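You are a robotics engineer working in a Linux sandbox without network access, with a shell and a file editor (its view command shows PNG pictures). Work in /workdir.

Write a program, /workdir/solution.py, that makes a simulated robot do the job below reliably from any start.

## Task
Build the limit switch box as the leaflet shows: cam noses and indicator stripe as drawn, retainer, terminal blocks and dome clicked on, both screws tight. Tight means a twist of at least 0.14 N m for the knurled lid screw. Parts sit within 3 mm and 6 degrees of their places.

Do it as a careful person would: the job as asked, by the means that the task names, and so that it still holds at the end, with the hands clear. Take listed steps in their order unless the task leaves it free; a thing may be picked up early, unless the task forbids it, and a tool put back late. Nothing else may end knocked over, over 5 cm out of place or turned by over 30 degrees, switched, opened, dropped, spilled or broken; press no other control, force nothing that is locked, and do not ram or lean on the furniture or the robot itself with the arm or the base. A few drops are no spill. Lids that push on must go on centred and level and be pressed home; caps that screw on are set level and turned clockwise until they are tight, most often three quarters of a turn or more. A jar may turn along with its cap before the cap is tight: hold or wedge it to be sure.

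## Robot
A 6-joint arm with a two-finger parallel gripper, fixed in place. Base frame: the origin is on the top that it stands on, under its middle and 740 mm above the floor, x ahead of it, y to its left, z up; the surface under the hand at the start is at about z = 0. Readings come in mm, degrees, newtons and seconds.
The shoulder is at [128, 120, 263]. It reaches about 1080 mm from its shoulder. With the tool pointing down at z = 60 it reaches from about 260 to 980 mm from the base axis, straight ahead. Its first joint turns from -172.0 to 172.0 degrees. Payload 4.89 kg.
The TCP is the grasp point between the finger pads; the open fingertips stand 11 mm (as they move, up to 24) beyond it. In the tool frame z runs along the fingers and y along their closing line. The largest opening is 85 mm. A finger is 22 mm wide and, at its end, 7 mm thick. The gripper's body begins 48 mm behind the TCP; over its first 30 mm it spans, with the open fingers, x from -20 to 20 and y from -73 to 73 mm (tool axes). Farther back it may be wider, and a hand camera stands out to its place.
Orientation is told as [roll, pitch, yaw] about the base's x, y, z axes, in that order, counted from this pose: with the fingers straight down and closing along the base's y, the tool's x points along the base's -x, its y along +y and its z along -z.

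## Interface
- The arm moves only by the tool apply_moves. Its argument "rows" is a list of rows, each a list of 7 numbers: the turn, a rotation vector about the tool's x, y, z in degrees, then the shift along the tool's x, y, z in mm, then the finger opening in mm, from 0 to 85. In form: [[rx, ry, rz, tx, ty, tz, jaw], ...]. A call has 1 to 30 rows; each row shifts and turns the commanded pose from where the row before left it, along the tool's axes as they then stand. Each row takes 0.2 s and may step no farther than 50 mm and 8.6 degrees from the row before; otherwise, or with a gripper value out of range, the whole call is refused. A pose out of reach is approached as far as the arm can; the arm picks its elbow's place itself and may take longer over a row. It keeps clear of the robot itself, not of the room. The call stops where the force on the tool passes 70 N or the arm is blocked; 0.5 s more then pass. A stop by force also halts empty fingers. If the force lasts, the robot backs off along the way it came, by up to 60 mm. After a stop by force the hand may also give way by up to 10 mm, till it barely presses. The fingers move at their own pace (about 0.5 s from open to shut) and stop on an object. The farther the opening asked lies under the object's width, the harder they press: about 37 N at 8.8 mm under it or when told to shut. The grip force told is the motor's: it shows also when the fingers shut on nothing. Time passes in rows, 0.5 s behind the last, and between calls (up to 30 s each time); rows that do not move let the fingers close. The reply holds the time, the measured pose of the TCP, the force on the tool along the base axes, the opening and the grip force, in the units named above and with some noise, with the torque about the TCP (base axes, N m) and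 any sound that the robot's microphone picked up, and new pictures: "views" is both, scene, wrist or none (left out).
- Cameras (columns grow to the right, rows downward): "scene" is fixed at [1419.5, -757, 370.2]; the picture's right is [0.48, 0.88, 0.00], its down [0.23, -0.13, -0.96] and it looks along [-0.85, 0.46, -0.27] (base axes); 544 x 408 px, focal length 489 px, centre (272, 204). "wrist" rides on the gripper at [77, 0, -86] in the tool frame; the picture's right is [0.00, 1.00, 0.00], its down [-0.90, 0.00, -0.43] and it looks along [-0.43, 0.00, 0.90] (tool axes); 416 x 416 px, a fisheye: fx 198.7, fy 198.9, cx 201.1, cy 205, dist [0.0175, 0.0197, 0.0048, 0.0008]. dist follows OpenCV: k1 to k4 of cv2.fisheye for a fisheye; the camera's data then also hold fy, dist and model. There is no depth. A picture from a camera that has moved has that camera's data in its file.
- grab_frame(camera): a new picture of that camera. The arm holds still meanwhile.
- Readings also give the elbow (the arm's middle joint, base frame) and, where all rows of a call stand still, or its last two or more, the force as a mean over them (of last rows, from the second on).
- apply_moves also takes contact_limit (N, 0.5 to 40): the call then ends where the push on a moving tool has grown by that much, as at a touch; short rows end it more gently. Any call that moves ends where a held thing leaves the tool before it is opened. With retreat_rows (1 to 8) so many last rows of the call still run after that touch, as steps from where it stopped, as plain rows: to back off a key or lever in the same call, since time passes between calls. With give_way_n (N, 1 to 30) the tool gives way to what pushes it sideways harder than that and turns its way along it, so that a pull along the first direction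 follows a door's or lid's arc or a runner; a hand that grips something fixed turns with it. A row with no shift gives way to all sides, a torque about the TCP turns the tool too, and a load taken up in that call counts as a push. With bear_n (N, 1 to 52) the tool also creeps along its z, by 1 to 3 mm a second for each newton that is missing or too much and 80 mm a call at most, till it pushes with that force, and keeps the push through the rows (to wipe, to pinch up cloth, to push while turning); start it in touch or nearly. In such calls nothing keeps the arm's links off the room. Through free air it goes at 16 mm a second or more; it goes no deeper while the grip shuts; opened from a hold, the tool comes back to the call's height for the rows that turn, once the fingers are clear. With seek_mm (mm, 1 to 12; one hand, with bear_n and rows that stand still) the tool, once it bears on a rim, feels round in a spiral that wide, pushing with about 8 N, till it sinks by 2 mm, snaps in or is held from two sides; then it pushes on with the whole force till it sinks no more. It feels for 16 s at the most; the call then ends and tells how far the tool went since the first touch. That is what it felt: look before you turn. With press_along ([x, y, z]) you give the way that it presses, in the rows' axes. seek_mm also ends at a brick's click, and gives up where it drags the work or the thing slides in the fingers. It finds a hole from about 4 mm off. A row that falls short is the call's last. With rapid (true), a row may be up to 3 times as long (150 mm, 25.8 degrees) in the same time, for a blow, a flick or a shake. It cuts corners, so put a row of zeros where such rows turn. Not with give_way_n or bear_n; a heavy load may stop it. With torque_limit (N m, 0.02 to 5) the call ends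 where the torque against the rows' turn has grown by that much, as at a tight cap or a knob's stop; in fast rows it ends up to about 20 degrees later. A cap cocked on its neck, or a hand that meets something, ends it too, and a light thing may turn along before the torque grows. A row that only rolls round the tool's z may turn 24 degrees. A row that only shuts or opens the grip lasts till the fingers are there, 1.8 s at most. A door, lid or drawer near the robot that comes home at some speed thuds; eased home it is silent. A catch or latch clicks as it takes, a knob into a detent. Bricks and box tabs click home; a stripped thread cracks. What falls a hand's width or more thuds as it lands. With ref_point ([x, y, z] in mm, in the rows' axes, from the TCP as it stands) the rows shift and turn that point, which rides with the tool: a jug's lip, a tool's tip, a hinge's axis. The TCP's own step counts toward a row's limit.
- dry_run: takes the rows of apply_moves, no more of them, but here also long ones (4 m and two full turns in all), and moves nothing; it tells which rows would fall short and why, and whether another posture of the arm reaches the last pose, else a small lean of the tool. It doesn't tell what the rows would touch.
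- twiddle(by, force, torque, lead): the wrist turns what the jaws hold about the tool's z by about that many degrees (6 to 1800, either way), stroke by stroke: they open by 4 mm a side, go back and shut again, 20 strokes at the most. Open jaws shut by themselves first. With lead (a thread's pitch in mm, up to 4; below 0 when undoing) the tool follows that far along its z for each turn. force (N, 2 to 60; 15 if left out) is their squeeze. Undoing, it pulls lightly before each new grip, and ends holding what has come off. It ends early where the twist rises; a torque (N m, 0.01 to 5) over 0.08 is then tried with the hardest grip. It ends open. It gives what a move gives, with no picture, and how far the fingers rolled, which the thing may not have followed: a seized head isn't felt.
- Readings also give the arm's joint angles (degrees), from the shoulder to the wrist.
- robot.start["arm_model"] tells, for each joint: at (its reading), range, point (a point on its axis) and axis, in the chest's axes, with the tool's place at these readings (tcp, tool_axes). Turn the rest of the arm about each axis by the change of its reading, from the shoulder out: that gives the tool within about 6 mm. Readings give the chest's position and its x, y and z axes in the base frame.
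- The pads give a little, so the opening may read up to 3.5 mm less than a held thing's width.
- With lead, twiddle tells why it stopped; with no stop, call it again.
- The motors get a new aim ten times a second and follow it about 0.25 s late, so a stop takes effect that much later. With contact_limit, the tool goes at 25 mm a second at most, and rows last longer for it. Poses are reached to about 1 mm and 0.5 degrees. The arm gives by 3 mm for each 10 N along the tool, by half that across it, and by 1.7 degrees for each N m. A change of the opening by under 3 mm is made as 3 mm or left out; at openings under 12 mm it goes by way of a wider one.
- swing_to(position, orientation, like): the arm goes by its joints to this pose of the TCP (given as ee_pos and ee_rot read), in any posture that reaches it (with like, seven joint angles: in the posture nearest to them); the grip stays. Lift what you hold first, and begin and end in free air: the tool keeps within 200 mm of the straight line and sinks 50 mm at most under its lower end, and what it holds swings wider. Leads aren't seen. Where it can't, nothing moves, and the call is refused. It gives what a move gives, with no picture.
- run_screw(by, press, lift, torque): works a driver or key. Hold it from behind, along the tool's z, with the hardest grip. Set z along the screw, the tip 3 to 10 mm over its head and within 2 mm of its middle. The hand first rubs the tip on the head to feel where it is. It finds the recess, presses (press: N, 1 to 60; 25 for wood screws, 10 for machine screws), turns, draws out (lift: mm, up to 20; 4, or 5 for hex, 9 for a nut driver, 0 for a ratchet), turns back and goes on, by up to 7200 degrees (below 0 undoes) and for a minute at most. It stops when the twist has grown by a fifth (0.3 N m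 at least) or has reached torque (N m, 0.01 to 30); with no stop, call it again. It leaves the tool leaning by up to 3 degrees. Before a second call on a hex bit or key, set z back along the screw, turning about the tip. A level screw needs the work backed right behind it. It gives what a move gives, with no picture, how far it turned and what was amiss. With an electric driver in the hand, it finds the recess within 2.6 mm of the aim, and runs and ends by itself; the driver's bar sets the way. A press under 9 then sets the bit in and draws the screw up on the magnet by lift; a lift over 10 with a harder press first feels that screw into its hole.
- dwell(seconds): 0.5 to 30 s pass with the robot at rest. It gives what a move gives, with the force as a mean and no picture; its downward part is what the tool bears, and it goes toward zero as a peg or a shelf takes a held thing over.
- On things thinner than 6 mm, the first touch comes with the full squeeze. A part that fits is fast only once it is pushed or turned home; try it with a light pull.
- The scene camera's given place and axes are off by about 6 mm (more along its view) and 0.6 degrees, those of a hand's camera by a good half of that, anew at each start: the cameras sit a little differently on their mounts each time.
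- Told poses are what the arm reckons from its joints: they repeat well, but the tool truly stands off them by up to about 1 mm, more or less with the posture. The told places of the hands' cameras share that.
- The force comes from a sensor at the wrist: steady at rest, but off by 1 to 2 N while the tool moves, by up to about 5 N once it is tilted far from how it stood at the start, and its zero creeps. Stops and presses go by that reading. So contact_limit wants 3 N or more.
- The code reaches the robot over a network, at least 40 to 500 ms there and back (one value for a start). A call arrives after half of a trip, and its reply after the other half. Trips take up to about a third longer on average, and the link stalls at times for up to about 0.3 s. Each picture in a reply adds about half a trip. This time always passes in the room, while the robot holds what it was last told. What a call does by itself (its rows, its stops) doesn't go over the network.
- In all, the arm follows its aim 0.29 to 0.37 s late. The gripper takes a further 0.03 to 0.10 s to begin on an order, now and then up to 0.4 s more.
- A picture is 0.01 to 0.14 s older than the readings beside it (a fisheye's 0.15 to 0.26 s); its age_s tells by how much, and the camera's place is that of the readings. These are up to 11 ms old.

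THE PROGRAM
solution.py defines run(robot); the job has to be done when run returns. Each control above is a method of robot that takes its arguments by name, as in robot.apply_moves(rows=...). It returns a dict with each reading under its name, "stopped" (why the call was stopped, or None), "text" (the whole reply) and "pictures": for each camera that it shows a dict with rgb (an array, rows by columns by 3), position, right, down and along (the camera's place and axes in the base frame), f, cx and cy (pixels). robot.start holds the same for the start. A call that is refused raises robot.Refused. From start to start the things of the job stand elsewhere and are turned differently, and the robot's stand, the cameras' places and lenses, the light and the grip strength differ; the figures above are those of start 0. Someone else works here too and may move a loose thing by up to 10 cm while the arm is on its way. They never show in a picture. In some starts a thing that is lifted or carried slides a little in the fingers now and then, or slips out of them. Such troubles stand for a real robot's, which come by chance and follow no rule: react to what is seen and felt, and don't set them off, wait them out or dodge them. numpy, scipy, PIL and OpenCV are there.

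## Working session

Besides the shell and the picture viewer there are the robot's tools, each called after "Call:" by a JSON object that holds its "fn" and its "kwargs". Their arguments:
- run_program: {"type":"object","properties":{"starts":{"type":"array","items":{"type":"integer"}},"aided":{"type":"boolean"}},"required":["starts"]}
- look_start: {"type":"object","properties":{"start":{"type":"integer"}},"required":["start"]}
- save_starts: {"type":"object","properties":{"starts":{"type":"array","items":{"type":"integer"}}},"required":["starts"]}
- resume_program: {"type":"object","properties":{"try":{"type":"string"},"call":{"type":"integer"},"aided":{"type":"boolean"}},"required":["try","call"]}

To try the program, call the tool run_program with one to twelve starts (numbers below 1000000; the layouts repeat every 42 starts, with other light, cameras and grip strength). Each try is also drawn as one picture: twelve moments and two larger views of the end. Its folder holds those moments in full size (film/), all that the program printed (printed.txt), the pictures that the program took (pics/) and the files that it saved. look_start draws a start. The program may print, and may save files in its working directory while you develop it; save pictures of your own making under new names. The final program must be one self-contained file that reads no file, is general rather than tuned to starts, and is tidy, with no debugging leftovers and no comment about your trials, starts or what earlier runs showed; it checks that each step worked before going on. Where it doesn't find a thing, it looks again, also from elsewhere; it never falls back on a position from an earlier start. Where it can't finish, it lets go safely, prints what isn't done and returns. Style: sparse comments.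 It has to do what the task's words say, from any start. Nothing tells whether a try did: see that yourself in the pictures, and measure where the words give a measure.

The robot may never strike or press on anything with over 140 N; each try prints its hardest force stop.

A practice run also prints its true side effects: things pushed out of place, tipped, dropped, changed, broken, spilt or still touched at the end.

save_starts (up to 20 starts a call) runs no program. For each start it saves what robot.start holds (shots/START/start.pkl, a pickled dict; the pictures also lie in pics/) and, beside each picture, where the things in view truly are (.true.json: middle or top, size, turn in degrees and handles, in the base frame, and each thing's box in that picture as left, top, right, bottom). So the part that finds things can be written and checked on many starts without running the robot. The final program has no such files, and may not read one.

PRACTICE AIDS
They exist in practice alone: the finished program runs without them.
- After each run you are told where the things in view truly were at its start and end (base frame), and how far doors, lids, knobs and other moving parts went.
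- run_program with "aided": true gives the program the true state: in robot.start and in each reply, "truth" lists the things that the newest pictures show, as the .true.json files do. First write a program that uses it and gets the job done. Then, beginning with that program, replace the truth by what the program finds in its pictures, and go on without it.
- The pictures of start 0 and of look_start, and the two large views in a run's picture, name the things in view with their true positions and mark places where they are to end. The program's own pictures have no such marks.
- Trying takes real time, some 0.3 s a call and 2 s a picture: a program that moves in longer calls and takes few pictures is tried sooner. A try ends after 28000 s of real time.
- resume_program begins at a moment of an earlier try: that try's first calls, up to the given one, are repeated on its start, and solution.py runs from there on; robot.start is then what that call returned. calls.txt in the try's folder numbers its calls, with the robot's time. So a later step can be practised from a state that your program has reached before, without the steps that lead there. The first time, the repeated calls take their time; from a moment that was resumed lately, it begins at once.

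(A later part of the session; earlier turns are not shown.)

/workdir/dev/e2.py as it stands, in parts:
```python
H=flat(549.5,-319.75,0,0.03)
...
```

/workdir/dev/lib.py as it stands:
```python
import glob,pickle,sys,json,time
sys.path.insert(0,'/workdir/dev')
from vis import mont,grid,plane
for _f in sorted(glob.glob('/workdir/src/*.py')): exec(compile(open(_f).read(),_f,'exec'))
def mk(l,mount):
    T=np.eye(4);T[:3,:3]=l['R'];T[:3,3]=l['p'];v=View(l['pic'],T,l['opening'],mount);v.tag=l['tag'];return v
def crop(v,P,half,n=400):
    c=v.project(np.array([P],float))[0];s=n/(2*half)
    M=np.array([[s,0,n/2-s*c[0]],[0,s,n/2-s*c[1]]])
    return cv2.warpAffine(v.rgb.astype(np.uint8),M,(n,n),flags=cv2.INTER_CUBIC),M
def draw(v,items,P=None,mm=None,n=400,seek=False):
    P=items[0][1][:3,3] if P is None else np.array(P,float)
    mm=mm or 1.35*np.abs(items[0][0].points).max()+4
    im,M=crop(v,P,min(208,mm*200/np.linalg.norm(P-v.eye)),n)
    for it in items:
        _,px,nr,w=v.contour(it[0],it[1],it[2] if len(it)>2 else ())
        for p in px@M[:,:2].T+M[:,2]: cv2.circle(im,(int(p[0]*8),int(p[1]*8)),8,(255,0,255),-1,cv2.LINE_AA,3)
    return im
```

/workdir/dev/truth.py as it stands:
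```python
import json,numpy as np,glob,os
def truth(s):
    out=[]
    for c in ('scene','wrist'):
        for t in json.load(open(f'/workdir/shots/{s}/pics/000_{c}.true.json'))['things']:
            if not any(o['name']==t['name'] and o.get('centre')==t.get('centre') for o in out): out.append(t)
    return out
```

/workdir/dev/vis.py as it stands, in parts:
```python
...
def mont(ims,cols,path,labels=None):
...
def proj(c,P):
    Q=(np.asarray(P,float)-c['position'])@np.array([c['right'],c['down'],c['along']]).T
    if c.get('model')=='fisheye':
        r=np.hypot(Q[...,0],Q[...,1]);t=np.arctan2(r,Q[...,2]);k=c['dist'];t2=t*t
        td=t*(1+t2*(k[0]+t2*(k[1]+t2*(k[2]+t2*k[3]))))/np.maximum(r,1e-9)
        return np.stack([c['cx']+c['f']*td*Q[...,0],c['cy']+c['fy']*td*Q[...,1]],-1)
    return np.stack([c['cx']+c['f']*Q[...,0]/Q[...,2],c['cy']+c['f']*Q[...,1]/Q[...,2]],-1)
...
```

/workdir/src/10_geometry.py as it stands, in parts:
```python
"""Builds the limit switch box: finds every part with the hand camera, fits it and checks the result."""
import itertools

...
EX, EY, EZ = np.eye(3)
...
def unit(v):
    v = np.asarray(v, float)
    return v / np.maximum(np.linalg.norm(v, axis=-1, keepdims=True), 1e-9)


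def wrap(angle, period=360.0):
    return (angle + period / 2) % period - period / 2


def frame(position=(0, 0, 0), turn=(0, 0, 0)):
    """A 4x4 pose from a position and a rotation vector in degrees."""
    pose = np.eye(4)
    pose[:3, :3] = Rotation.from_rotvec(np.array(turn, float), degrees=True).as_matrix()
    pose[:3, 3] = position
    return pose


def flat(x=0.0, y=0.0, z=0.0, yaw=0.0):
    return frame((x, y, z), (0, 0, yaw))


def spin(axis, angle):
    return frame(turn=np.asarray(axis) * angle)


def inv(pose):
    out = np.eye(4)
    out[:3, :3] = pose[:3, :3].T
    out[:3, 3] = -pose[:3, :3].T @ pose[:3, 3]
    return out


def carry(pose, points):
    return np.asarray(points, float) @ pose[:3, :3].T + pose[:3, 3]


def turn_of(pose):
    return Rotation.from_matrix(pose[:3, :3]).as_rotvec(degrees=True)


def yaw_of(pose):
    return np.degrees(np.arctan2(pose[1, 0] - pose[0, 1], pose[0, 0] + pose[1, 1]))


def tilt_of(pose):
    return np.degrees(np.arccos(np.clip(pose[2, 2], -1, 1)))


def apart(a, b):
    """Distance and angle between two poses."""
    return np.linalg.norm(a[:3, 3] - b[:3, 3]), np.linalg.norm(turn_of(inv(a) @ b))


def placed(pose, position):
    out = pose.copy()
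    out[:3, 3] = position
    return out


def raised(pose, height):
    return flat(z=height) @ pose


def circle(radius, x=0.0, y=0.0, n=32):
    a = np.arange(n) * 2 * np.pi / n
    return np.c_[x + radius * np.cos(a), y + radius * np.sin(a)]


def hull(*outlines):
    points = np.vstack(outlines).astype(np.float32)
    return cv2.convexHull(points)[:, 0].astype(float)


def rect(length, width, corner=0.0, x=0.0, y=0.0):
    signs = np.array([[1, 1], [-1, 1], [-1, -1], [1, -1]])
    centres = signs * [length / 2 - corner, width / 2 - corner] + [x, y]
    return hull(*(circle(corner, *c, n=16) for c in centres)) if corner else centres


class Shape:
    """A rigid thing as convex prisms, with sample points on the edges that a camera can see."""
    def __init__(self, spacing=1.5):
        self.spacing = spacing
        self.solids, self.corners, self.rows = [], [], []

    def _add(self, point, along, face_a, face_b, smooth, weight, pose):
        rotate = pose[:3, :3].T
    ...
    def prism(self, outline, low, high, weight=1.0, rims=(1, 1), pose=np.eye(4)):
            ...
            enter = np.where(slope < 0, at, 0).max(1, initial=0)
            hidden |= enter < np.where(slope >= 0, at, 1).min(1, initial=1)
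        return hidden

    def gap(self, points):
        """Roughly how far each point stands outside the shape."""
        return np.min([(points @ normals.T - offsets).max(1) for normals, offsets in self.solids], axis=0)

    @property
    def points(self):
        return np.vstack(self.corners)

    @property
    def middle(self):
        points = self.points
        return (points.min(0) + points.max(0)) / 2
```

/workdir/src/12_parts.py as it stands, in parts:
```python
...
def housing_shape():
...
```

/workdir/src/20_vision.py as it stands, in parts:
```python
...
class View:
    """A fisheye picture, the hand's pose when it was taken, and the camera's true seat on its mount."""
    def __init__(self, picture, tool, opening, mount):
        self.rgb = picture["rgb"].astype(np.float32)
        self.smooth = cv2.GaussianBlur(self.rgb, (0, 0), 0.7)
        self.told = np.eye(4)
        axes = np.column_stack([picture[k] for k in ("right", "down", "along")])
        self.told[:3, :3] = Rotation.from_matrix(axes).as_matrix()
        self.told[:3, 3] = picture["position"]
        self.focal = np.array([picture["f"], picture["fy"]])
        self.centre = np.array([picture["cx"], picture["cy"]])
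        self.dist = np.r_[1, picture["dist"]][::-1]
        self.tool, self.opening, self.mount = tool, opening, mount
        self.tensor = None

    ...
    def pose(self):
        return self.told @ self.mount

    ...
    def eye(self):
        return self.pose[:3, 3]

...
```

View /workdir/v/a.jpg

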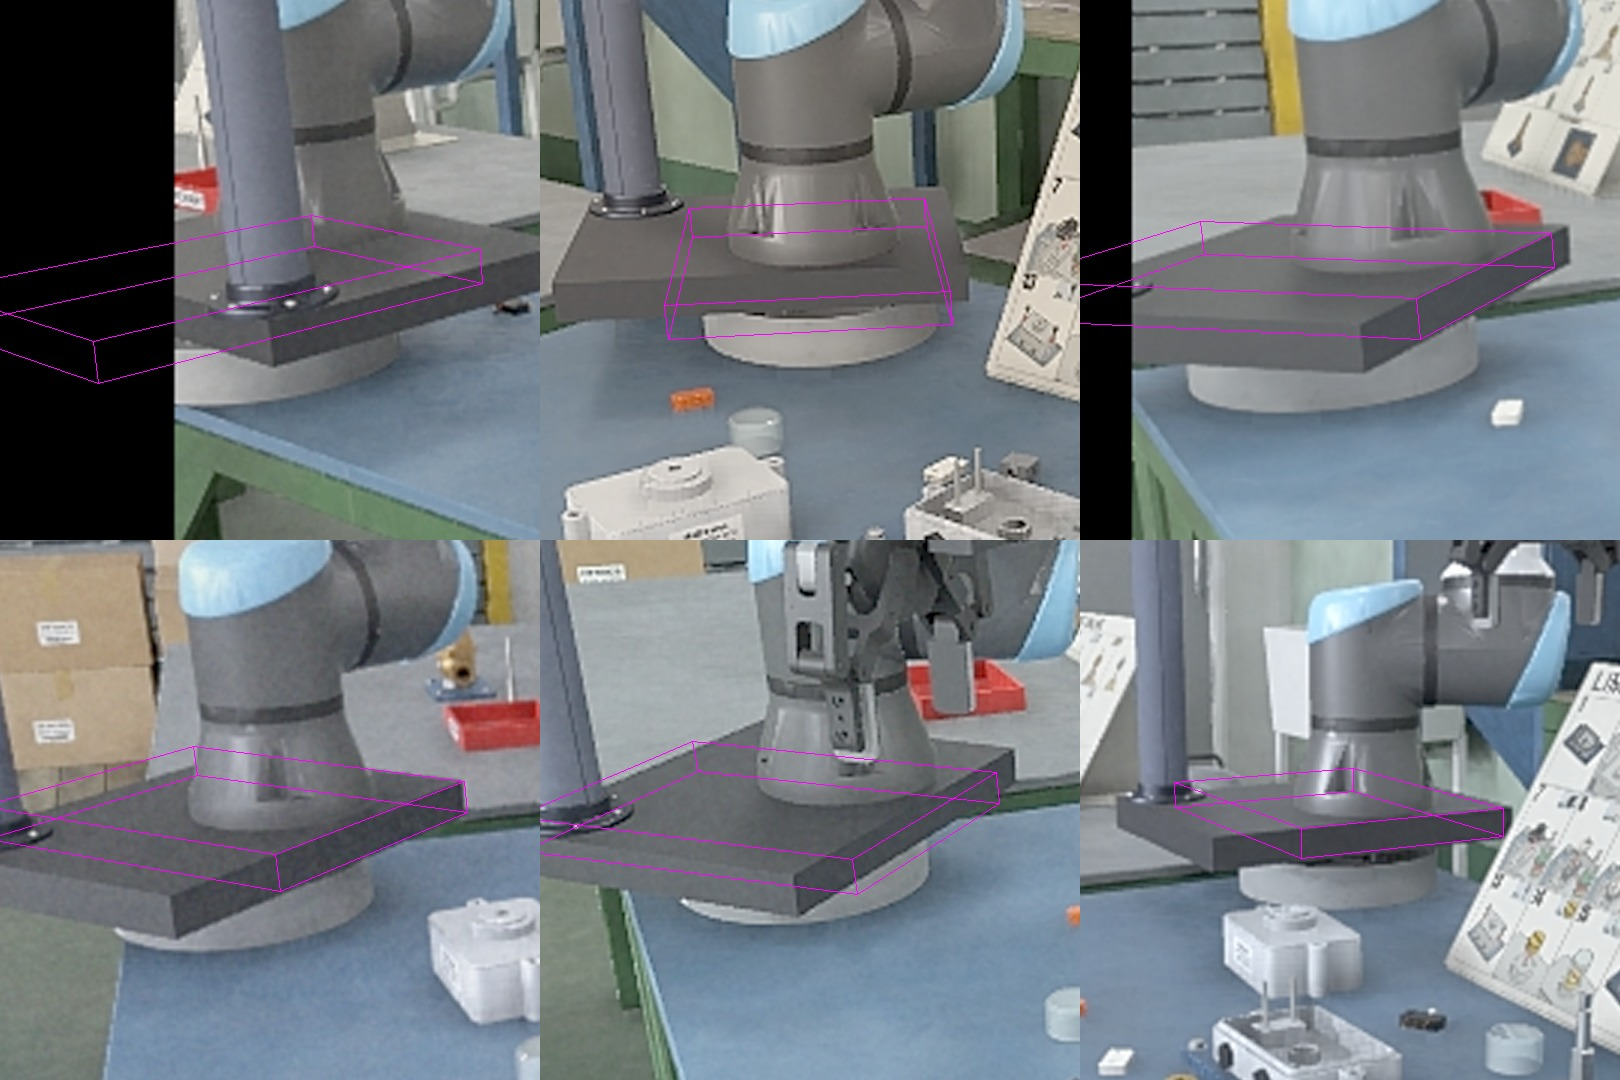

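```bash
cd /workdir; cat > dev/plate2.py <<'E'
import sys;sys.path.insert(0,'dev')
from lib import *
from vis import proj
pts={0:[(272,333),(268,297)],1:[(555,285),(968,268),(945,187),(592,200),(636,205)],2:[(1362,330),(1570,228)],3:[(175,899),(467,781)],4:[(797,876),(1014,750),(575,815)],5:[(1214,840),(1508,808),(1117,800),(1162,797)]}
for k,s in enumerate((16,21,38,25,13,0)):
    d=pickle.load(open(f'shots/{s}/start.pkl','rb'));c=d['pictures']['scene'];m=proj(c,[30,0,90])
    for u,v in pts[k]:
        u=(u-540*(k%3)-270)/3+m[0];v=(v-540*(k//3)-270)/3+m[1]
        r=c['along']+c['right']*(u-c['cx'])/c['f']+c['down']*(v-c['cy'])/c['f'];print(s,(c['position']+r*(100-c['position'][2])/r[2]).round())
E
python3 dev/plate2.py
```

```text
16 [ -97. -202.  100.]
16 [ -42. -112.  100.]
21 [  73. -219.  100.]
21 [ 82. 141. 100.]
21 [-228.  145.  100.]
21 [-233. -223.  100.]
21 [-204. -176.  100.]
38 [ 157. -208.  100.]
38 [156. 145. 100.]
25 [ 158. -227.  100.]
25 [152. 121. 100.]
13 [ 130. -166.  100.]
13 [132. 191. 100.]
13 [-134.  -98.  100.]
0 [ 161. -218.  100.]
0 [149. 126. 100.]
0 [ -96. -221.  100.]
0 [ -91. -171.  100.]
```

```bash
cd /workdir; python3 -c "
import sys;sys.path.insert(0,'dev')
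from lib import *
from truth import truth
im=np.zeros((1000,800,3),np.uint8);A=[]
f=lambda p:(int((p[0]+300)/2),int((900-p[1])/2))
for r in range(200,1200,200): cv2.circle(im,f((60,0)),r//2,(70,70,70),1)
for a in range(-120,91,30): cv2.line(im,f((60,0)),f((60+1100*np.cos(np.radians(a)),1100*np.sin(np.radians(a)))),(70,70,70),1)
for s in range(42):
    T=truth(s);sh=[t for t in T if t['name']=='cam shaft'][0];H=flat(*sh['centre'][:2],0,sh['yaw'])@flat(-165,-115)
    d=pickle.load(open(f'shots/{s}/start.pkl','rb'))
    for t in T: cv2.circle(im,f(t['centre']),2,(255,255,255),-1);A.append(carry(inv(H),t['centre']))
    cv2.circle(im,f(H[:2,3]),5,(255,0,0),1);cv2.circle(im,f(d['ee_pos']),4,(0,255,0),1);cv2.line(im,f(H[:2,3]),f(d['ee_pos']),(0,120,0),1)
    print(s,H[:2,3].round(),sh['yaw'],d['ee_pos'],d['ee_rot'],end=' | ')
A=np.array(A);print(A.min(0),A.max(0),np.sort(np.hypot(A[:,0],A[:,1]))[-8:])
im2=np.zeros((1000,800,3),np.uint8)
for p in A: cv2.circle(im2,(int(400+p[0]/1.5),int(500-p[1]/1.5)),2,(255,255,255),-1)
mont([im,im2],2,'v/a.png')
"
```

```text
0 [ 550. -320.] 0.0 [494.5, -91.6, 320.2] [0.0, 0.0, 0.0] | 1 [ 500. -370.] 0.0 [619.6, 87.1, 352.8] [0.0, 0.0, 0.0] | 2 [ 550. -320.] 0.0 [620.7, 168.0, 353.0] [0.0, 0.0, 0.0] | 3 [ 500. -320.] 0.0 [393.5, -333.8, 269.3] [0.0, 0.0, 0.0] | 4 [ 500. -370.] 0.0 [474.4, -214.0, 337.0] [-0.1, 0.0, 0.1] | 5 [ 550. -320.] 0.0 [420.7, -364.9, 337.3] [0.0, 0.0, 0.1] | 6 [ 550. -320.] 0.0 [518.6, -111.3, 341.4] [0.0, 0.0, 0.0] | 7 [ 500. -370.] 0.0 [621.4, 122.2, 353.2] [-0.1, -0.1, 0.1] | 8 [ 450. -320.] 0.0 [224.2, -495.2, 359.8] [0.0, 0.0, 0.0] | 9 [580.  57.] 45.0 [549.5, 316.3, 361.2] [0.0, -0.1, 0.0] | 10 [615. 163.] 45.0 [452.8, -89.9, 363.2] [0.0, 0.1, 0.0] | 11 [ 400. -320.] 0.0 [581.8, 40.9, 299.0] [0.0, 0.0, 0.1] | 12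 [ 500. -370.] 0.0 [419.8, -100.7, 313.3] [0.0, 0.0, 0.0] | 13 [ 587. -191.] -45.0 [413.0, -453.2, 311.6] [0.0, 0.0, 0.1] | 14 [ 550. -270.] 0.0 [593.9, -119.8, 334.2] [0.0, 0.0, 0.0] | 15 [ 500. -370.] 0.0 [512.4, 72.0, 369.8] [0.0, 0.1, -0.1] | 16 [ 330. -500.] -90.0 [276.6, -483.9, 311.5] [0.1, 0.1, 0.1] | 17 [ 550. -370.] 0.0 [430.1, -66.1, 304.3] [0.0, 0.0, 0.0] | 18 [ 550. -320.] 0.0 [423.7, -286.3, 367.1] [0.0, 0.0, 0.0] | 19 [ 550. -320.] 0.0 [467.2, -68.6, 341.1] [0.2, -0.1, 0.0] | 20 [ 500. -320.] 0.0 [619.8, 97.3, 353.0] [-0.1, 0.0, 0.0] | 21 [509. 127.] 45.0 [392.5, 357.2, 356.6] [0.0, 0.0, 0.0] | 22 [545.  21.] 45.0 [418.9, 175.7, 337.1] [0.3, -0.1, -0.1] | 23 [ 500. -270.] 0.0 [620.8, 154.2, 352.6] [0.1, 0.0, 0.0] | 24 [ 587. -191.] -45.0 [586.8, 240.1, 310.0] [0.0, 0.0, -0.1] | 25 [ 587. -120.] -45.0 [473.0, 82.7, 285.5] [0.0, 0.0, 0.0] | 26 [ 550. -370.] 0.0 [644.4, 56.4, 269.0] [0.0, -0.1, 0.0] | 27 [ 500. -370.] 0.0 [575.6, -113.9, 334.2] [0.0, 0.0, 0.0] | 28 [ 550. -320.] 0.0 [236.6, -542.7, 341.8] [0.0, 0.0, 0.0] | 29 [ 450. -370.] 0.0 [618.1, 69.4, 353.1] [0.0, 0.0, 0.0] | 30 [ 400. -370.] 0.0 [607.5, 7.4, 352.8] [-0.1, 0.0, 0.0] | 31 [ 550. -270.] 0.0 [470.6, -298.8, 302.0] [0.0, 0.0, 0.0] | 32 [ 500. -370.] 0.0 [456.2, -325.7, 317.0] [0.0, 0.0, 0.0] | 33 [ 550. -320.] 0.0 [474.3, -33.1, 342.1] [0.0, 0.1, -0.1] | 34 [ 500. -370.] 0.0 [618.1, 70.8, 353.1] [0.0, 0.0, 0.0] | 35 [ 450. -370.] 0.0 [466.5, -95.7, 303.9] [0.0, 0.0, 0.0] | 36 [ 550. -320.] 0.0 [579.1, -153.2, 373.1] [0.0, 0.1, 0.0] | 37 [ 550. -370.] 0.0 [427.8, -98.9, 328.6] [0.1, 0.1, 0.0] | 38 [ 587. -191.] -45.0 [560.3, 38.3, 290.0] [0.0, 0.0, 0.0] | 39 [ 500. -370.] 0.0 [273.6, -568.2, 293.6] [-0.1, 0.0, -0.1] | 40 [ 550. -370.] 0.0 [609.3, 28.1, 313.2] [0.0, 0.1, 0.1] | 41 [ 450. -370.]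 0.0 [164.5, -593.5, 311.7] [0.0, 0.0, 0.0] | [-501.80169466 -320.            4.        ] [491. 292.  51.] [479.13776724 480.36028146 484.82264799 486.3332191  486.96303761
 491.79772265 492.4753801  501.80302575]
```

View /workdir/v/a.png

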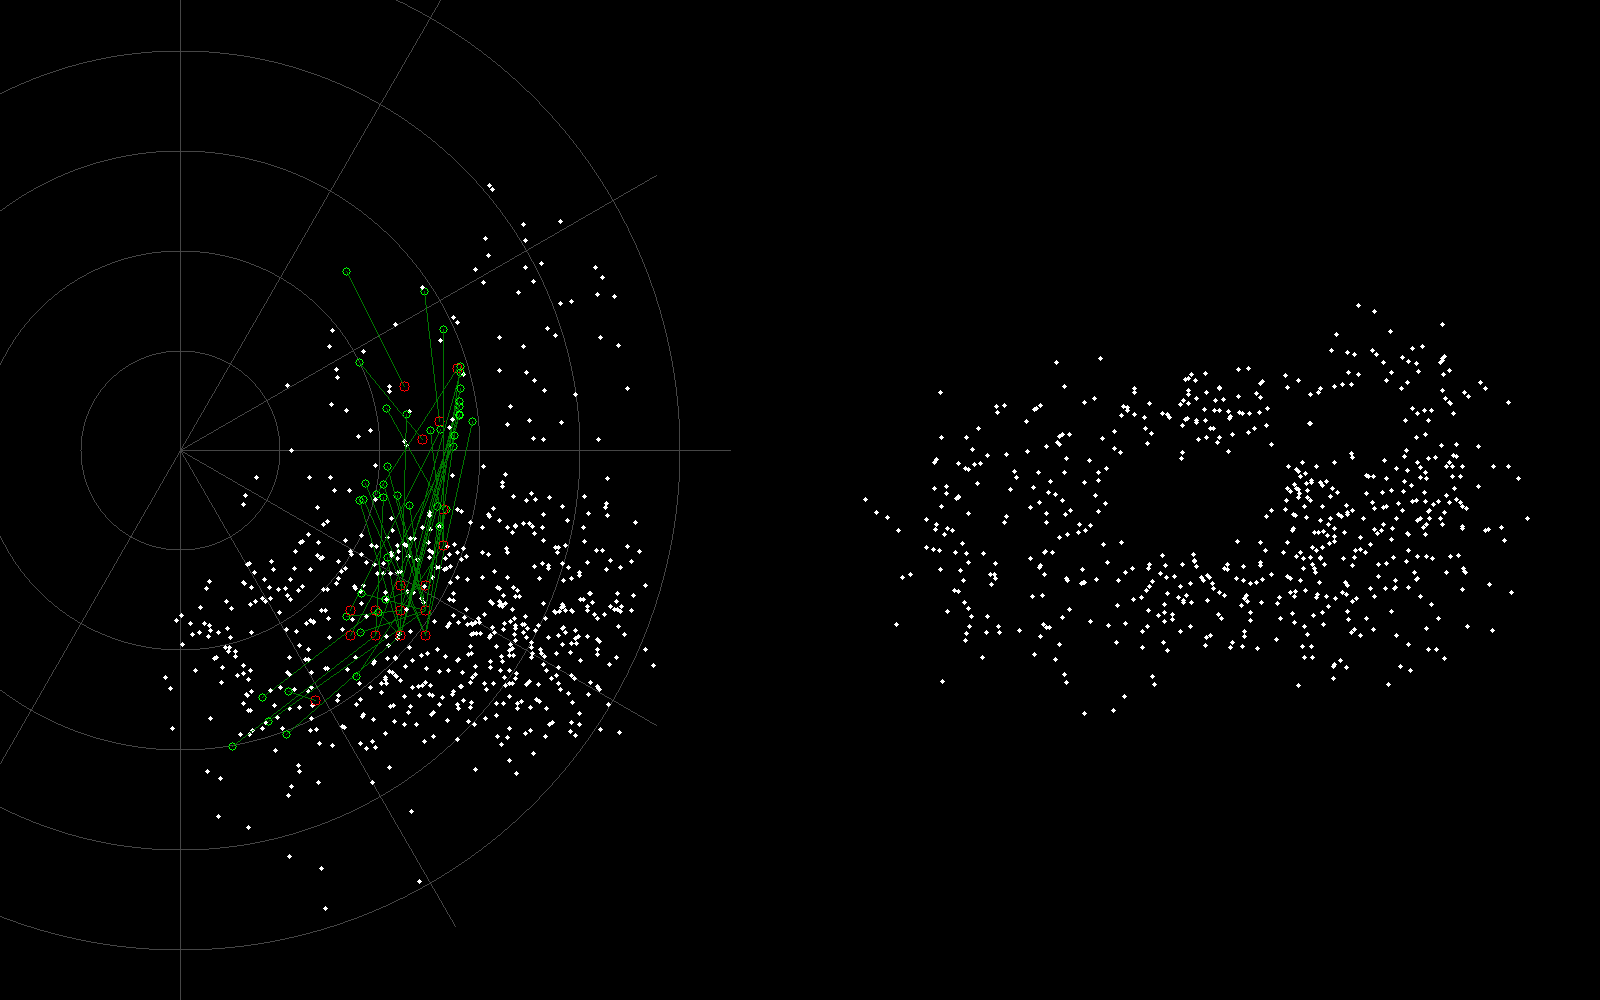

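```bash
cd /workdir; python3 - <<'E'
import re
s=open('src/10_geometry.py').read()
s=s.replace('''        self.solids, self.corners, self.rows = [], [], []
''','''        self.solids, self.corners, self.rows = [], [], []
        self._skin = None
''')
s=s.replace('''    @property
    def points(self):''','''    @property
    def skin(self):
        """Points about 4 mm apart on the sides of the prisms."""
        if self._skin is None:
            walls = []
            for corners in self.corners:
                low, high = np.split(corners, 2)
                steps = np.linalg.norm(np.roll(low, -1, 0) - low, axis=1)
                if steps.max() > 4:
                    low = np.vstack([np.linspace(a, b, int(step / 4) + 1, endpoint=False)
                                     for a, b, step in zip(low, np.roll(low, -1, 0), steps)])
                rise = high[0] - low[0]
                walls += [low + rise * share for share in np.linspace(0, 1, int(np.linalg.norm(rise) / 4) + 2)]
            self._skin = np.vstack(walls)
        return self._skin

    @property
    def points(self):''')
open('src/10_geometry.py','w').write(s)
E
cat > src/15_hand.py <<'E'


# ---------------------------------------------------------------- the hand

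DOWN = spin(EY, 180)
SIDEWAYS = np.array([[0, 0, 1, 0], [1, 0, 0, 0], [0, 1, 0, 0], [0, 0, 0, 1]], float)
CAMERA = frame((77, 0, -86), (0, -25.5, 0)) @ flat(yaw=90)
PAD_HALF_WIDTH, PAD_LENGTH = 11.0, 38.0


def finger_tip(opening):
    """How far the fingertips stand beyond the TCP."""
    return np.sqrt(57.15 ** 2 - (opening / 2 - 5.5) ** 2) - 32.7


def hand_shape(opening):
    return rounded_hand(round(opening * 2) / 2)


@functools.cache
def rounded_hand(opening):
    """Fingers, links and palm in the tool frame; outlines are in y and z."""
    y, tip = opening / 2, finger_tip(opening)
    knuckle = 66 + opening * 0.05
    pieces = [(11.0, [(y, tip), (y + 7, tip), (y + 7, tip - 38), (y, tip - 38)]),
              (8.0, [(y + 7, tip - 6), (y + 13.5, tip - 8), (y + 13.5, tip - 40), (y + 7, tip - 40)]),
              (14.0, [(y + 2, tip - 38), (y + 14, tip - 38), (y + 31, tip - 45), (knuckle, -72),
                      (knuckle - 6, -88), (y + 2, tip - 50)]),
              (20.0, [(y + 1, tip - 38), (y + 13, tip - 38), (y + 13, tip - 50), (20, -85), (5, -85),
                      (y + 1, tip - 50)])]
    shape = Shape()
    for (half, outline), side in itertools.product(pieces, (1, -1)):
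        shape.prism(hull(np.array(outline) * [side, 1]), -half, half, weight=0, pose=SIDEWAYS)
    palm = hull([(-25, -48), (25, -48), (43, -78), (-43, -78), (38, -100), (-38, -100)])
    return shape.prism(palm, -15, 15, weight=0, pose=SIDEWAYS)


@functools.cache
def hand_points(opening):
    """Points on the whole hand with its camera, sparser away from the fingertips."""
    body = Shape().prism(circle(44), -170, -78, 0).prism(rect(24, 42, x=-48), -112, -70, 0)
    body.prism(rect(66, 36, x=69), -150, -80, 0)
    points = np.vstack([hand_shape(opening).skin, body.skin])
    near = points[:, 2] > -15
    _, sparse = np.unique(np.round(points[~near] / 9), axis=0, return_index=True)
    return np.vstack([points[near], points[~near][sparse], hand_shape(opening).points, body.points])
E
sed -i 's/^import itertools/import functools\nimport itertools/' src/10_geometry.py
cat > src/25_reach.py <<'E'


# ---------------------------------------------------------------- reach and free space

SHOULDER = np.array([60.0, 0.0, 263.0])
UPPER_ARM, FOREARM, WRIST_SIDE, WRIST_LINK, HAND_LENGTH = 425.0, 392.0, 134.0, 100.0, 242.0
LINK_RADII = np.repeat([52, 60, 44], [5, 4, 18])


def posture(tools):
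    """For a stack of tool poses: which are in reach, the first and last joint's angles, and points in the links."""
    pointing = tools[:, :3, 2]
    wrist = tools[:, :3, 3] - HAND_LENGTH * pointing - SHOULDER
    radius = np.hypot(wrist[:, 0], wrist[:, 1])
    first = np.arctan2(wrist[:, 1], wrist[:, 0]) - np.arcsin(np.minimum(WRIST_SIDE / radius, 1))
    ahead = np.c_[np.cos(first), np.sin(first), 0 * first]
    side = np.cross(EZ, ahead)
    link = unit(np.cross(pointing, side))
    bend = wrist - WRIST_LINK * link
    out, up = (bend * ahead).sum(1), bend[:, 2]
    span = np.hypot(out, up)
    cosine = (span ** 2 + UPPER_ARM ** 2 - FOREARM ** 2) / (2 * span * UPPER_ARM)
    rise = np.arctan2(up, out) + np.arccos(np.clip(cosine, -1, 1))
    elbow = UPPER_ARM * (np.cos(rise)[:, None] * ahead + np.sin(rise)[:, None] * EZ)
    across = tools[:, :3, 0]
    last = np.degrees(np.arctan2((np.cross(across, link) * pointing).sum(1), -(link * across).sum(1)))
    inner = bend - (WRIST_SIDE - 7) * side
    runs = [(0.45 * elbow + 138 * side, 0.9 * elbow + 138 * side, 5), (elbow + 145 * side, elbow, 4),
            (elbow, inner, 9), (inner, bend, 3), (bend, wrist, 3), (wrist, wrist + 60 * pointing, 3)]
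    links = np.concatenate([np.linspace(a, b, n, axis=1) for a, b, n in runs], axis=1) + SHOULDER
    in_reach = (span < 812) & (span > 170) & (radius > 190) & (np.abs(last) < 168)
    return in_reach, np.degrees(first), last, links


def pointing_down(position, yaw=0.0, lean=0.0):
    """A tool pose; a positive lean, about the closing line, lifts the camera's side."""
    return flat(*position, yaw) @ spin(EY, lean) @ DOWN


def bearing_of(point):
    return np.degrees(np.arctan2(point[1] - SHOULDER[1], point[0] - SHOULDER[0]))


def around_base(bearing, radius, z):
    angle = np.radians(bearing)
    return np.array([SHOULDER[0] + radius * np.cos(angle), SHOULDER[1] + radius * np.sin(angle), z])


def sweep(start, goal):
    """Poses, a third of a row apart, that swing round the base and keep the last joint within its range."""
    ends = []
    for tool, _, first, last in zip((start, goal), *posture(np.array([start, goal]))[:3]):
        wrist = tool[:3, 3] - HAND_LENGTH * tool[:3, 2]
        swing = unit(np.cross(tool[:3, 2], EZ)) * tilt_of(tool @ DOWN)
        twist = first - last + wrap(yaw_of(frame(turn=-swing) @ tool @ DOWN) - first + last)
        ends.append([bearing_of(wrist), np.linalg.norm((wrist - SHOULDER)[:2]), tool[2, 3], twist, *swing])

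    def between(n):
        values = np.linspace(*ends, n + 1)
        tools = np.tile(np.eye(4), (n + 1, 1, 1))
        turn = Rotation.from_rotvec(values[:, 4:], degrees=True) * Rotation.from_rotvec(values[:, 3:4] * EZ, True)
        tools[:, :3, :3] = turn.as_matrix() @ DOWN[:3, :3]
        tools[:, :3, 3] = around_base(*values[:, :3].T).T + HAND_LENGTH * tools[:, :3, 2] * [1, 1, 0]
        return tools

    rough = between(6)
    rows = 6 * np.max([apart(a, b) for a, b in zip(rough, rough[1:])] / np.array([47, 8.1]))
    return between(3 * max(1, int(np.ceil(rows))))


ROBOT_BODY = (Shape().prism(rect(280, 365, x=10, y=-42), 0, 100, 0).prism(circle(80, 60), 0, 330, 0)
              .prism(circle(45, -85, -175), 0, 1000, 0))


class Room:
    """Heights of all that stands on the table, widened by three margins."""
    CELL, CORNER, SIZE = 2.0, np.array([-400.0, -1250.0]), (1250, 850)
    UNSEEN_HEIGHT = 28.0

    def __init__(self, things):
        heights = np.zeros(self.SIZE, np.float32)
        pieces = [carry(pose, corners) for shape, pose in [(ROBOT_BODY, np.eye(4)), *things]
                  for corners in shape.corners]
        for piece in sorted(pieces, key=lambda corners: corners[:, 2].max()):
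            outline = np.round(hull((piece[:, :2] - self.CORNER) / self.CELL) * 16).astype(np.int32)
            cv2.fillConvexPoly(heights, outline, float(piece[:, 2].max() + 2), shift=4)

        def widened(image, cells):
            return cv2.dilate(image, cv2.getStructuringElement(cv2.MORPH_ELLIPSE, (2 * cells + 1,) * 2))

        self.tight = widened(heights, 1)
        self.roomy = widened(self.tight, 5)
        self.wide = np.kron(widened(self.roomy[2::5, 2::5], 5), np.ones((5, 5), np.float32))

    def height(self, layer, points):
        cells = np.round((points[..., :2] - self.CORNER) / self.CELL).astype(int)
        return layer[np.clip(cells[..., 1], 0, self.SIZE[0] - 1), np.clip(cells[..., 0], 0, self.SIZE[1] - 1)]

    def clearance(self, tools, points, layer, floor=0.0):
        """How high the lowest of these tool-frame points stays over the things, for each tool pose."""
        world = points @ tools[:, :3, :3].transpose(0, 2, 1) + tools[:, None, :3, 3]
        return (world[..., 2] - np.maximum(self.height(layer, world), floor)).min(1)

    def arm_fits(self, tools):
        in_reach, _, _, links = posture(tools)
        return in_reach & ((links[..., 2] - self.height(self.wide, links)) > LINK_RADII + 6).all(1)

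    def route(self, start, goal, points):
        """Poses that lead up from the start, across and down to the goal; None where there is no free way."""
        lowest = max(start[2, 3], goal[2, 3])
        for height in (lowest, *np.arange(lowest + 15, max(460, lowest + 100), 20)):
            up, down = self.climb(start, height), self.climb(goal, height)
            if up and down:
                corners = up + down[::-1]
                legs = [sweep(a, b) for a, b in zip(corners, corners[1:])]
                tools = np.concatenate(legs)
                if (self.arm_fits(tools[1:]).all()
                        and self.clearance(tools, points, self.roomy, self.UNSEEN_HEIGHT).min() > 8):
                    return [up[0], *(tool for leg in legs for tool in leg[3::3]), goal]
        return None

    def climb(self, tool, height):
        """Straight up as far as the arm reaches, then up and toward the middle of its reach."""
        straight = np.array([raised(tool, rise) for rise in np.linspace(0, height - tool[2, 3], 12)])
        in_reach = posture(straight)[0]
        if in_reach[1:].all():
            return [straight[-1]]
        inward = around_base(bearing_of(tool[:3, 3]), 560, tool[2, 3]) - tool[:3, 3]
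        pulled = np.array([frame(inward * share) @ straight[-1] for share in np.linspace(0.05, 1, 20)])
        fits = self.arm_fits(pulled)
        return [straight[np.argmin(in_reach[1:])], pulled[fits.argmax()]] if fits.any() else None
E
cat > src/30_arm.py <<'E'


# ---------------------------------------------------------------- the arm

STILL = [0.0] * 6


class Arm:
    """Keeps track of the commanded pose and turns poses into rows."""

    def __init__(self, robot):
        self.robot = robot
        self.mount, self.camera_offsets = np.eye(4), []
        self.read(robot.start)
        self.aim, self.doubt, self.jaw = self.pose.copy(), 0.3, 85.0

    def read(self, reply):
        self.reply = reply
        self.pose = placed(DOWN, reply["ee_pos"])
        self.pose[:3, :3] = Rotation.from_euler("xyz", reply["ee_rot"], degrees=True).as_matrix() @ DOWN[:3, :3]
        self.opening, self.stopped = reply["opening"], reply["stopped"]
        self.force = np.array(reply.get("mean force", reply["contact_force"]))
        return reply

    def rows(self, path, speed):
        rows, at = [], self.aim
        for goal in path:
            distance, angle = apart(at, goal)
            turn = turn_of(inv(at) @ goal)
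            n = int(np.ceil(max(distance / (0.2 * speed), angle / 8.5) - 1e-4))
            shift = (goal[:3, 3] - at[:3, 3]) / max(n, 1)
            for _ in range(n):
                rows.append([*(turn / n), *(shift @ at[:3, :3])])
                at = placed(at @ frame(turn=turn / n), at[:3, 3] + shift)
        return rows

    def send(self, rows, **options):
        return self.read(self.robot.apply_moves(rows=[[*map(float, row), self.jaw] for row in rows], **options))

    def move(self, *path, speed=248, settle=0, **options):
        """Follows the poses; tells whether it got to the last one."""
        rows = self.rows(path, speed) + [STILL] * settle
        turning = any(apart(self.aim, goal)[1] > 0.5 for goal in path)
        for first in range(0, len(rows), 30):
            self.send(rows[first:first + 30], **options)
            if self.stopped:
                self.lose_aim(turning)
                return False
        self.aim = path[-1].copy()
        if settle and not options:
            self.learn_aim()
        return True

    def lose_aim(self, turned=True):
        self.aim, self.doubt = placed(self.pose if turned else self.aim, self.pose[:3, 3]), 1.0

    def learn_aim(self):
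        """At rest in free air, the measured pose tells where the commanded one lies."""
        distance, angle = apart(self.aim, self.pose)
        if distance > 1.6 or angle > 0.9:
            self.aim, self.doubt = self.pose.copy(), 0.4
        else:
            gain = self.doubt ** 2 / (self.doubt ** 2 + 0.4 ** 2)
            self.aim[:3, 3] += gain * (self.pose[:3, 3] - self.aim[:3, 3])
            self.doubt = max(0.15, self.doubt * np.sqrt(1 - gain))

    def reach(self, *path, speed=248):
        """Like move, but comes to rest at the last pose and corrects what is left over."""
        arrived = self.move(*path, speed=speed, settle=3)
        distance, angle = apart(self.pose, path[-1])
        if arrived and (distance > 1.6 or angle > 0.9):
            arrived = self.move(path[-1], speed=speed, settle=3)
        return arrived

    def grip(self, opening):
        self.jaw = float(np.clip(opening, 0, 85))
        self.send([STILL] * 3)

    def look(self):
        picture = self.robot.grab_frame(camera="wrist")["pictures"]["wrist"]
        told = frame(picture["position"])
        axes = np.column_stack([picture[key] for key in ("right", "down", "along")])
        told[:3, :3] = Rotation.from_matrix(axes).as_matrix()
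        # The told camera and tool poses differ by a steady shift; the camera's is the later reading.
        tool = told @ inv(CAMERA)
        self.camera_offsets.append(tool[:3, 3] - self.pose[:3, 3])
        tool[:3, 3] -= np.median(self.camera_offsets[-25:], axis=0)
        return View(picture, tool, self.opening, self.mount)
E
python3 - <<'E'
s=open('/workdir/src/20_vision.py').read()
s=s.replace('''        self.told = np.eye(4)
        axes = np.column_stack([picture[k] for k in ("right", "down", "along")])
        self.told[:3, :3] = Rotation.from_matrix(axes).as_matrix()
        self.told[:3, 3] = picture["position"]
''','').replace("return self.told @ self.mount","return self.tool @ CAMERA @ self.mount")
open('/workdir/src/20_vision.py','w').write(s)
E
python3 -c "
import sys;sys.path.insert(0,'dev')
from lib import *
np.set_printoptions(suppress=True,precision=3)
L=pickle.load(open('runs/009_start6/log.pkl','rb'));X=[]
for l in L:
    if 'R' in l:
        p=l['pic'];X.append(l['R'].T@np.column_stack([p[k] for k in ('right','down','along')]))
print(Rotation.from_matrix(CAMERA[:3,:3].T@np.mean(X,0)).as_rotvec(degrees=True))
for s in (0,1,8,21):
    d=pickle.load(open(f'shots/{s}/start.pkl','rb'));r=posture(np.array([pointing_down(d['ee_pos'])]));print(r[:3],d['joint angles'],r[3][0,8],d['elbow'])
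print(len(hand_points(30)))
t=time.time();R=Room([(housing_shape(),flat(550,-320))]);print(time.time()-t)
t=time.time();p=R.route(pointing_down([300,-400,60],20),pointing_down([1040,-100,30],-10,45),hand_points(30));print(time.time()-t,p and len(p))
p=R.route(pointing_down([300,-400,60],20),pointing_down([1040,-100,30],-10,-45),hand_points(30))
for q in p: print(q[:3,3].round(),q[:3,2])
"
```

```text
[-0.005  0.037 -0.036]
(array([ True]), array([-29.468]), array([-29.468])) [-29.5, -6.6, 0.0, 114.9, 108.2, 90.0, -29.5] [ 17.462  24.036 685.182] [21.0, 29.9, 685.1]
(array([ True]), array([-4.839]), array([-4.839])) [-4.8, 9.2, 0.0, 93.7, 102.9, 90.0, -4.8] [127.949  -5.753 682.494] [129.1, 1.1, 683.0]
(array([ True]), array([-86.538]), array([-86.538])) [-86.5, 2.9, 0.0, 99.7, 102.6, 90.0, -86.6] [ 61.309 -21.642 687.447] [68.0, -21.1, 686.9]
(array([ True]), array([31.114]), array([31.114])) [31.1, -1.7, 0.0, 104.9, 103.2, 90.0, 31.1] [ 49.327  -6.442 687.817] [44.9, -1.0, 687.9]
2018
0.041890621185302734
0.07693147659301758 None
[ 300. -400.   95.] [ 0.  0. -1.]
[ 340. -405.   95.] [ 0.041 -0.007 -0.999]
[ 380. -407.   95.] [ 0.081 -0.014 -0.997]
[ 421. -408.   95.] [ 0.122 -0.021 -0.992]
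[ 463. -406.   95.] [ 0.162 -0.029 -0.986]
[ 505. -402.   95.] [ 0.202 -0.036 -0.979]
[ 547. -396.   95.] [ 0.242 -0.043 -0.969]
[ 589. -387.   95.] [ 0.281 -0.05  -0.958]
[ 632. -376.   95.] [ 0.32  -0.056 -0.946]
[ 674. -363.   95.] [ 0.358 -0.063 -0.932]
[ 715. -347.   95.] [ 0.396 -0.07  -0.916]
[ 756. -329.   95.] [ 0.433 -0.076 -0.898]
[ 796. -309.   95.] [ 0.469 -0.083 -0.879]
[ 835. -286.   95.] [ 0.504 -0.089 -0.859]
[ 873. -261.   95.] [ 0.539 -0.095 -0.837]
[ 910. -233.   95.] [ 0.572 -0.101 -0.814]
[ 945. -203.   95.] [ 0.605 -0.107 -0.789]
[ 979. -171.   95.] [ 0.636 -0.112 -0.763]
[1010. -136.   95.] [ 0.667 -0.118 -0.736]
[1040. -100.   95.] [ 0.696 -0.123 -0.707]
[1040. -100.   30.] [ 0.696 -0.123 -0.707]
```

```bash
cd /workdir; cat > dev/devarm.py <<'E'
import pickle
LOG=[]
_look=Arm.look
class _Spy:
    def __init__(self,robot): self.r=robot
    def grab_frame(self,**k):
        self.d=self.r.grab_frame(**k);return self.d
def _logged(self,tag=''):
    real=self.robot;self.robot=spy=_Spy(real)
    try: v=_look(self)
    finally: self.robot=real
    LOG.append(dict(tag=tag or TAG[0],pic=spy.d['pictures']['wrist'],tool=v.tool.copy(),opening=self.opening,truth=spy.d.get('truth'),t=self.reply['time_s'],mount=self.mount.copy()))
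    v.index=len(LOG)-1
    return v
TAG=['']
Arm.look=_logged
def save(): pickle.dump(LOG,open('log.pkl','wb'))
def show(a,tag=''):
    r=a.reply;extra=[l for l in r['text'].split('\n') if not l.startswith(('time_s','ee_','contact_f','mean f','torque:','opening','grasp_f','joint','elbow','chest'))]
    print(f"{tag:12s} t={r['time_s']} p={r['ee_pos']} r={r['ee_rot']} F={a.force.round(1).tolist()} T={r['torque']} o={r['opening']} g={r['grasp_force']}",' | '.join(extra).replace("the force on the tool changed by as much as was asked; the commanded pose now lies on the row's line, as far along as the tool got",'touch'))
E
python3 - <<'E'
s=open('/workdir/dev/lib.py').read()
s=s.replace("""    T=np.eye(4);T[:3,:3]=l['R'];T[:3,3]=l['p'];v=View(l['pic'],T,l['opening'],mount);v.tag=l['tag'];return v""",
"""    if 'tool' in l: T=l['tool']
    else:
        p=l['pic'];T=frame(p['position']);T[:3,:3]=Rotation.from_matrix(np.column_stack([p[k] for k in ('right','down','along')])).as_matrix();T=frame([.7,-.63,0])@T@inv(CAMERA)
    v=View(l['pic'],T,l['opening'],mount);v.tag=l['tag'];return v""")
s+="np.set_printoptions(suppress=True,precision=2,linewidth=170)\n"
open('/workdir/dev/lib.py','w').write(s)
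E
cat > dev/e3.py <<'E'
def run(robot):
  try:
    a=Arm(robot)
    sh=[t for t in robot.start['truth'] if t['name']=='cam shaft'][0];H=flat(*sh['centre'][:2],0,sh['yaw'])@flat(-165,-115)
    a.move(placed(a.aim,[*a.aim[:2,3],max(315,a.aim[2,3])]))
    for b,r in [(b,470) for b in (40,5,-30,-65,-95)]+[(b,830) for b in (-85,-60,-35,-10,15,40)]:
        a.reach(*sweep(a.aim,pointing_down(around_base(b,r,315),b))[3::3]);a.look('survey')
        if a.stopped: show(a)
    y0=yaw_of(H);b=bearing_of(H[:3,3])-15
    yaws=sorted(b+wrap(y0+k*90-b) for k in range(4));yaws=np.clip(yaws,b-160,b+160)
    first=True
    for y,lean,z in [(y,0,95) for y in yaws]+[(b+wrap(y0+90-b),-22,110),(b+wrap(y0+90-b),25,110)]:
        T=pointing_down([*H[:2,3],z],y,lean)@frame([-35,0,0])
        if first: a.move(*sweep(a.aim,placed(T,[*T[:2,3],315]))[3::3]);a.move(T)
        first=False
        a.reach(*sweep(a.aim,T)[3::3]);a.look('calib')
        if a.stopped: show(a)
  finally: save()
E
cat src/*.py dev/devarm.py dev/e3.py > solution.py
```

```text
(no output)
```

Call:
{"fn": "run_program", "kwargs": {"starts": [14,16], "aided": true}}

```text
start 14: the program ran to its end; ended at 67 s after 38 calls; force stops 0; side effects: none; picture: runs/010_start14/film.png
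truly, at the start (base frame, mm): shaft bush middle [525.0, -421.0, 9.0], turned -53.0 degrees; cam shaft middle [715.0, -155.0, 51.0], turned 0.0 degrees; red cam middle [943.0, -313.0, 5.0], turned -141.0 degrees; cam spacer middle [920.0, -220.0, 5.0], turned -78.0 degrees; green cam middle [707.0, -506.0, 5.0], turned -48.0 degrees; microswitch middle [734.0, -280.0, 5.0], turned 111.0 degrees; microswitch middle [420.0, -586.0, 5.0], turned 172.0 degrees; switch insulator middle [432.0, -333.0, 4.0], turned -1.0 degrees; switch box lid middle [296.0, -281.0, 30.0], turned 4.0 degrees; indicator drum middle [822.0, -315.0, 8.0], turned 102.0 degrees; switch retainer middle [188.0, -266.0, 6.0], turned 14.0 degrees; grey terminal block middle [498.0, -368.0, 8.0], turned 166.0 degrees; blue terminal block middle [730.0, -357.0, 8.0], turned -101.0 degrees; yellow terminal block middle [752.0, -100.0, 8.0], turned 41.0 degrees; knurled lid screw middle [787.0, 22.0, 6.0], turned 31.0 degrees; knurled lid screw middle [558.0, -488.0, 6.0], turned -135.0 degrees
truly, at the end (base frame, mm): shaft bush middle [525.0, -421.0, 9.0], turned -53.0 degrees; cam shaft middle [715.0, -155.0, 51.0], turned 0.0 degrees; red cam middle [943.0, -313.0, 5.0], turned -141.0 degrees; cam spacer middle [920.0, -220.0, 5.0], turned -78.0 degrees; green cam middle [707.0, -506.0, 5.0], turned -48.0 degrees; microswitch middle [734.0, -280.0, 5.0], turned 111.0 degrees; microswitch middle [420.0, -586.0, 5.0], turned 172.0 degrees; switch insulator middle [432.0, -333.0, 4.0], turned -1.0 degrees; switch box lid middle [296.0, -282.0, 30.0], turned 4.0 degrees; indicator drum middle [822.0, -315.0, 8.0], turned 102.0 degrees; grey terminal block middle [498.0, -368.0, 8.0], turned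 166.0 degrees; blue terminal block middle [730.0, -357.0, 8.0], turned -101.0 degrees; yellow terminal block middle [752.0, -100.0, 8.0], turned 41.0 degrees; knurled lid screw middle [790.0, 63.0, 7.0], turned -92.0 degrees; knurled lid screw middle [558.0, -488.0, 6.0], turned -135.0 degrees; clear dome middle [450.0, -461.0, 13.0], turned -124.0 degrees
             t=17.8 p=[32.8, -544.8, 316.3] r=[-0.3, 0.3, -92.9] F=[-0.2, 0.0, 0.2] T=[-0.01, -0.04, -0.01] o=85.1 g=0.1 the upper arm leant on something, up to 141 N | hardest press of base, trunk or arm so far: 40 N | stops so far: 1 | stopped in row 4: the arm was blocked; the commanded pose is now the measured one

start 16: the program ran to its end; ended at 73 s after 39 calls; force stops 0; side effects: none; picture: runs/010_start16/film.png
truly, at the start (base frame, mm): shaft bush middle [342.0, -836.0, 9.0], turned -59.0 degrees; cam shaft middle [445.0, -665.0, 51.0], turned -90.0 degrees; red cam middle [197.0, -520.0, 5.0], turned 117.0 degrees; cam spacer middle [197.0, -755.0, 5.0], turned -155.0 degrees; green cam middle [136.0, -732.0, 5.0], turned 175.0 degrees; microswitch middle [213.0, -54.0, 5.0], turned 176.0 degrees; microswitch middle [345.0, -215.0, 5.0], turned -23.0 degrees; switch insulator middle [313.0, -347.0, 4.0], turned -90.0 degrees; switch box lid middle [133.0, -414.0, 30.0], turned 177.0 degrees; indicator drum middle [522.0, -723.0, 8.0], turned -12.0 degrees; switch retainer middle [229.0, -259.0, 6.0], turned -127.0 degrees; grey terminal block middle [279.0, -812.0, 8.0], turned -61.0 degrees; blue terminal block middle [282.0, -672.0, 8.0], turned -148.0 degrees; yellow terminal block middle [141.0, -657.0, 8.0], turned 127.0 degrees; knurled lid screw middle [539.0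, -863.0, 6.0], turned -33.0 degrees; knurled lid screw middle [350.0, -917.0, 6.0], turned 108.0 degrees
truly, at the end (base frame, mm): shaft bush middle [342.0, -836.0, 9.0], turned -59.0 degrees; cam shaft middle [445.0, -665.0, 51.0], turned -90.0 degrees; red cam middle [197.0, -520.0, 5.0], turned 117.0 degrees; cam spacer middle [197.0, -755.0, 5.0], turned -155.0 degrees; green cam middle [136.0, -732.0, 5.0], turned 175.0 degrees; microswitch middle [213.0, -54.0, 5.0], turned 176.0 degrees; microswitch middle [345.0, -215.0, 5.0], turned -23.0 degrees; switch insulator middle [313.0, -347.0, 4.0], turned -90.0 degrees; switch box lid middle [133.0, -414.0, 30.0], turned 177.0 degrees; indicator drum middle [522.0, -723.0, 8.0], turned -12.0 degrees; switch retainer middle [229.0, -259.0, 6.0], turned -127.0 degrees; grey terminal block middle [279.0, -812.0, 8.0], turned -61.0 degrees; blue terminal block middle [282.0, -672.0, 8.0], turned -148.0 degrees; yellow terminal block middle [141.0, -657.0, 8.0], turned 127.0 degrees; knurled lid screw middle [539.0, -863.0, 6.0], turned -33.0 degrees; knurled lid screw middle [350.0, -917.0, 6.0], turned 108.0 degrees
```

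```bash
cd /workdir; ls runs
```

```text
002_start1
005_start0
006_start0
007_start6
008_start6
009_start6
010_start14
010_start16
```

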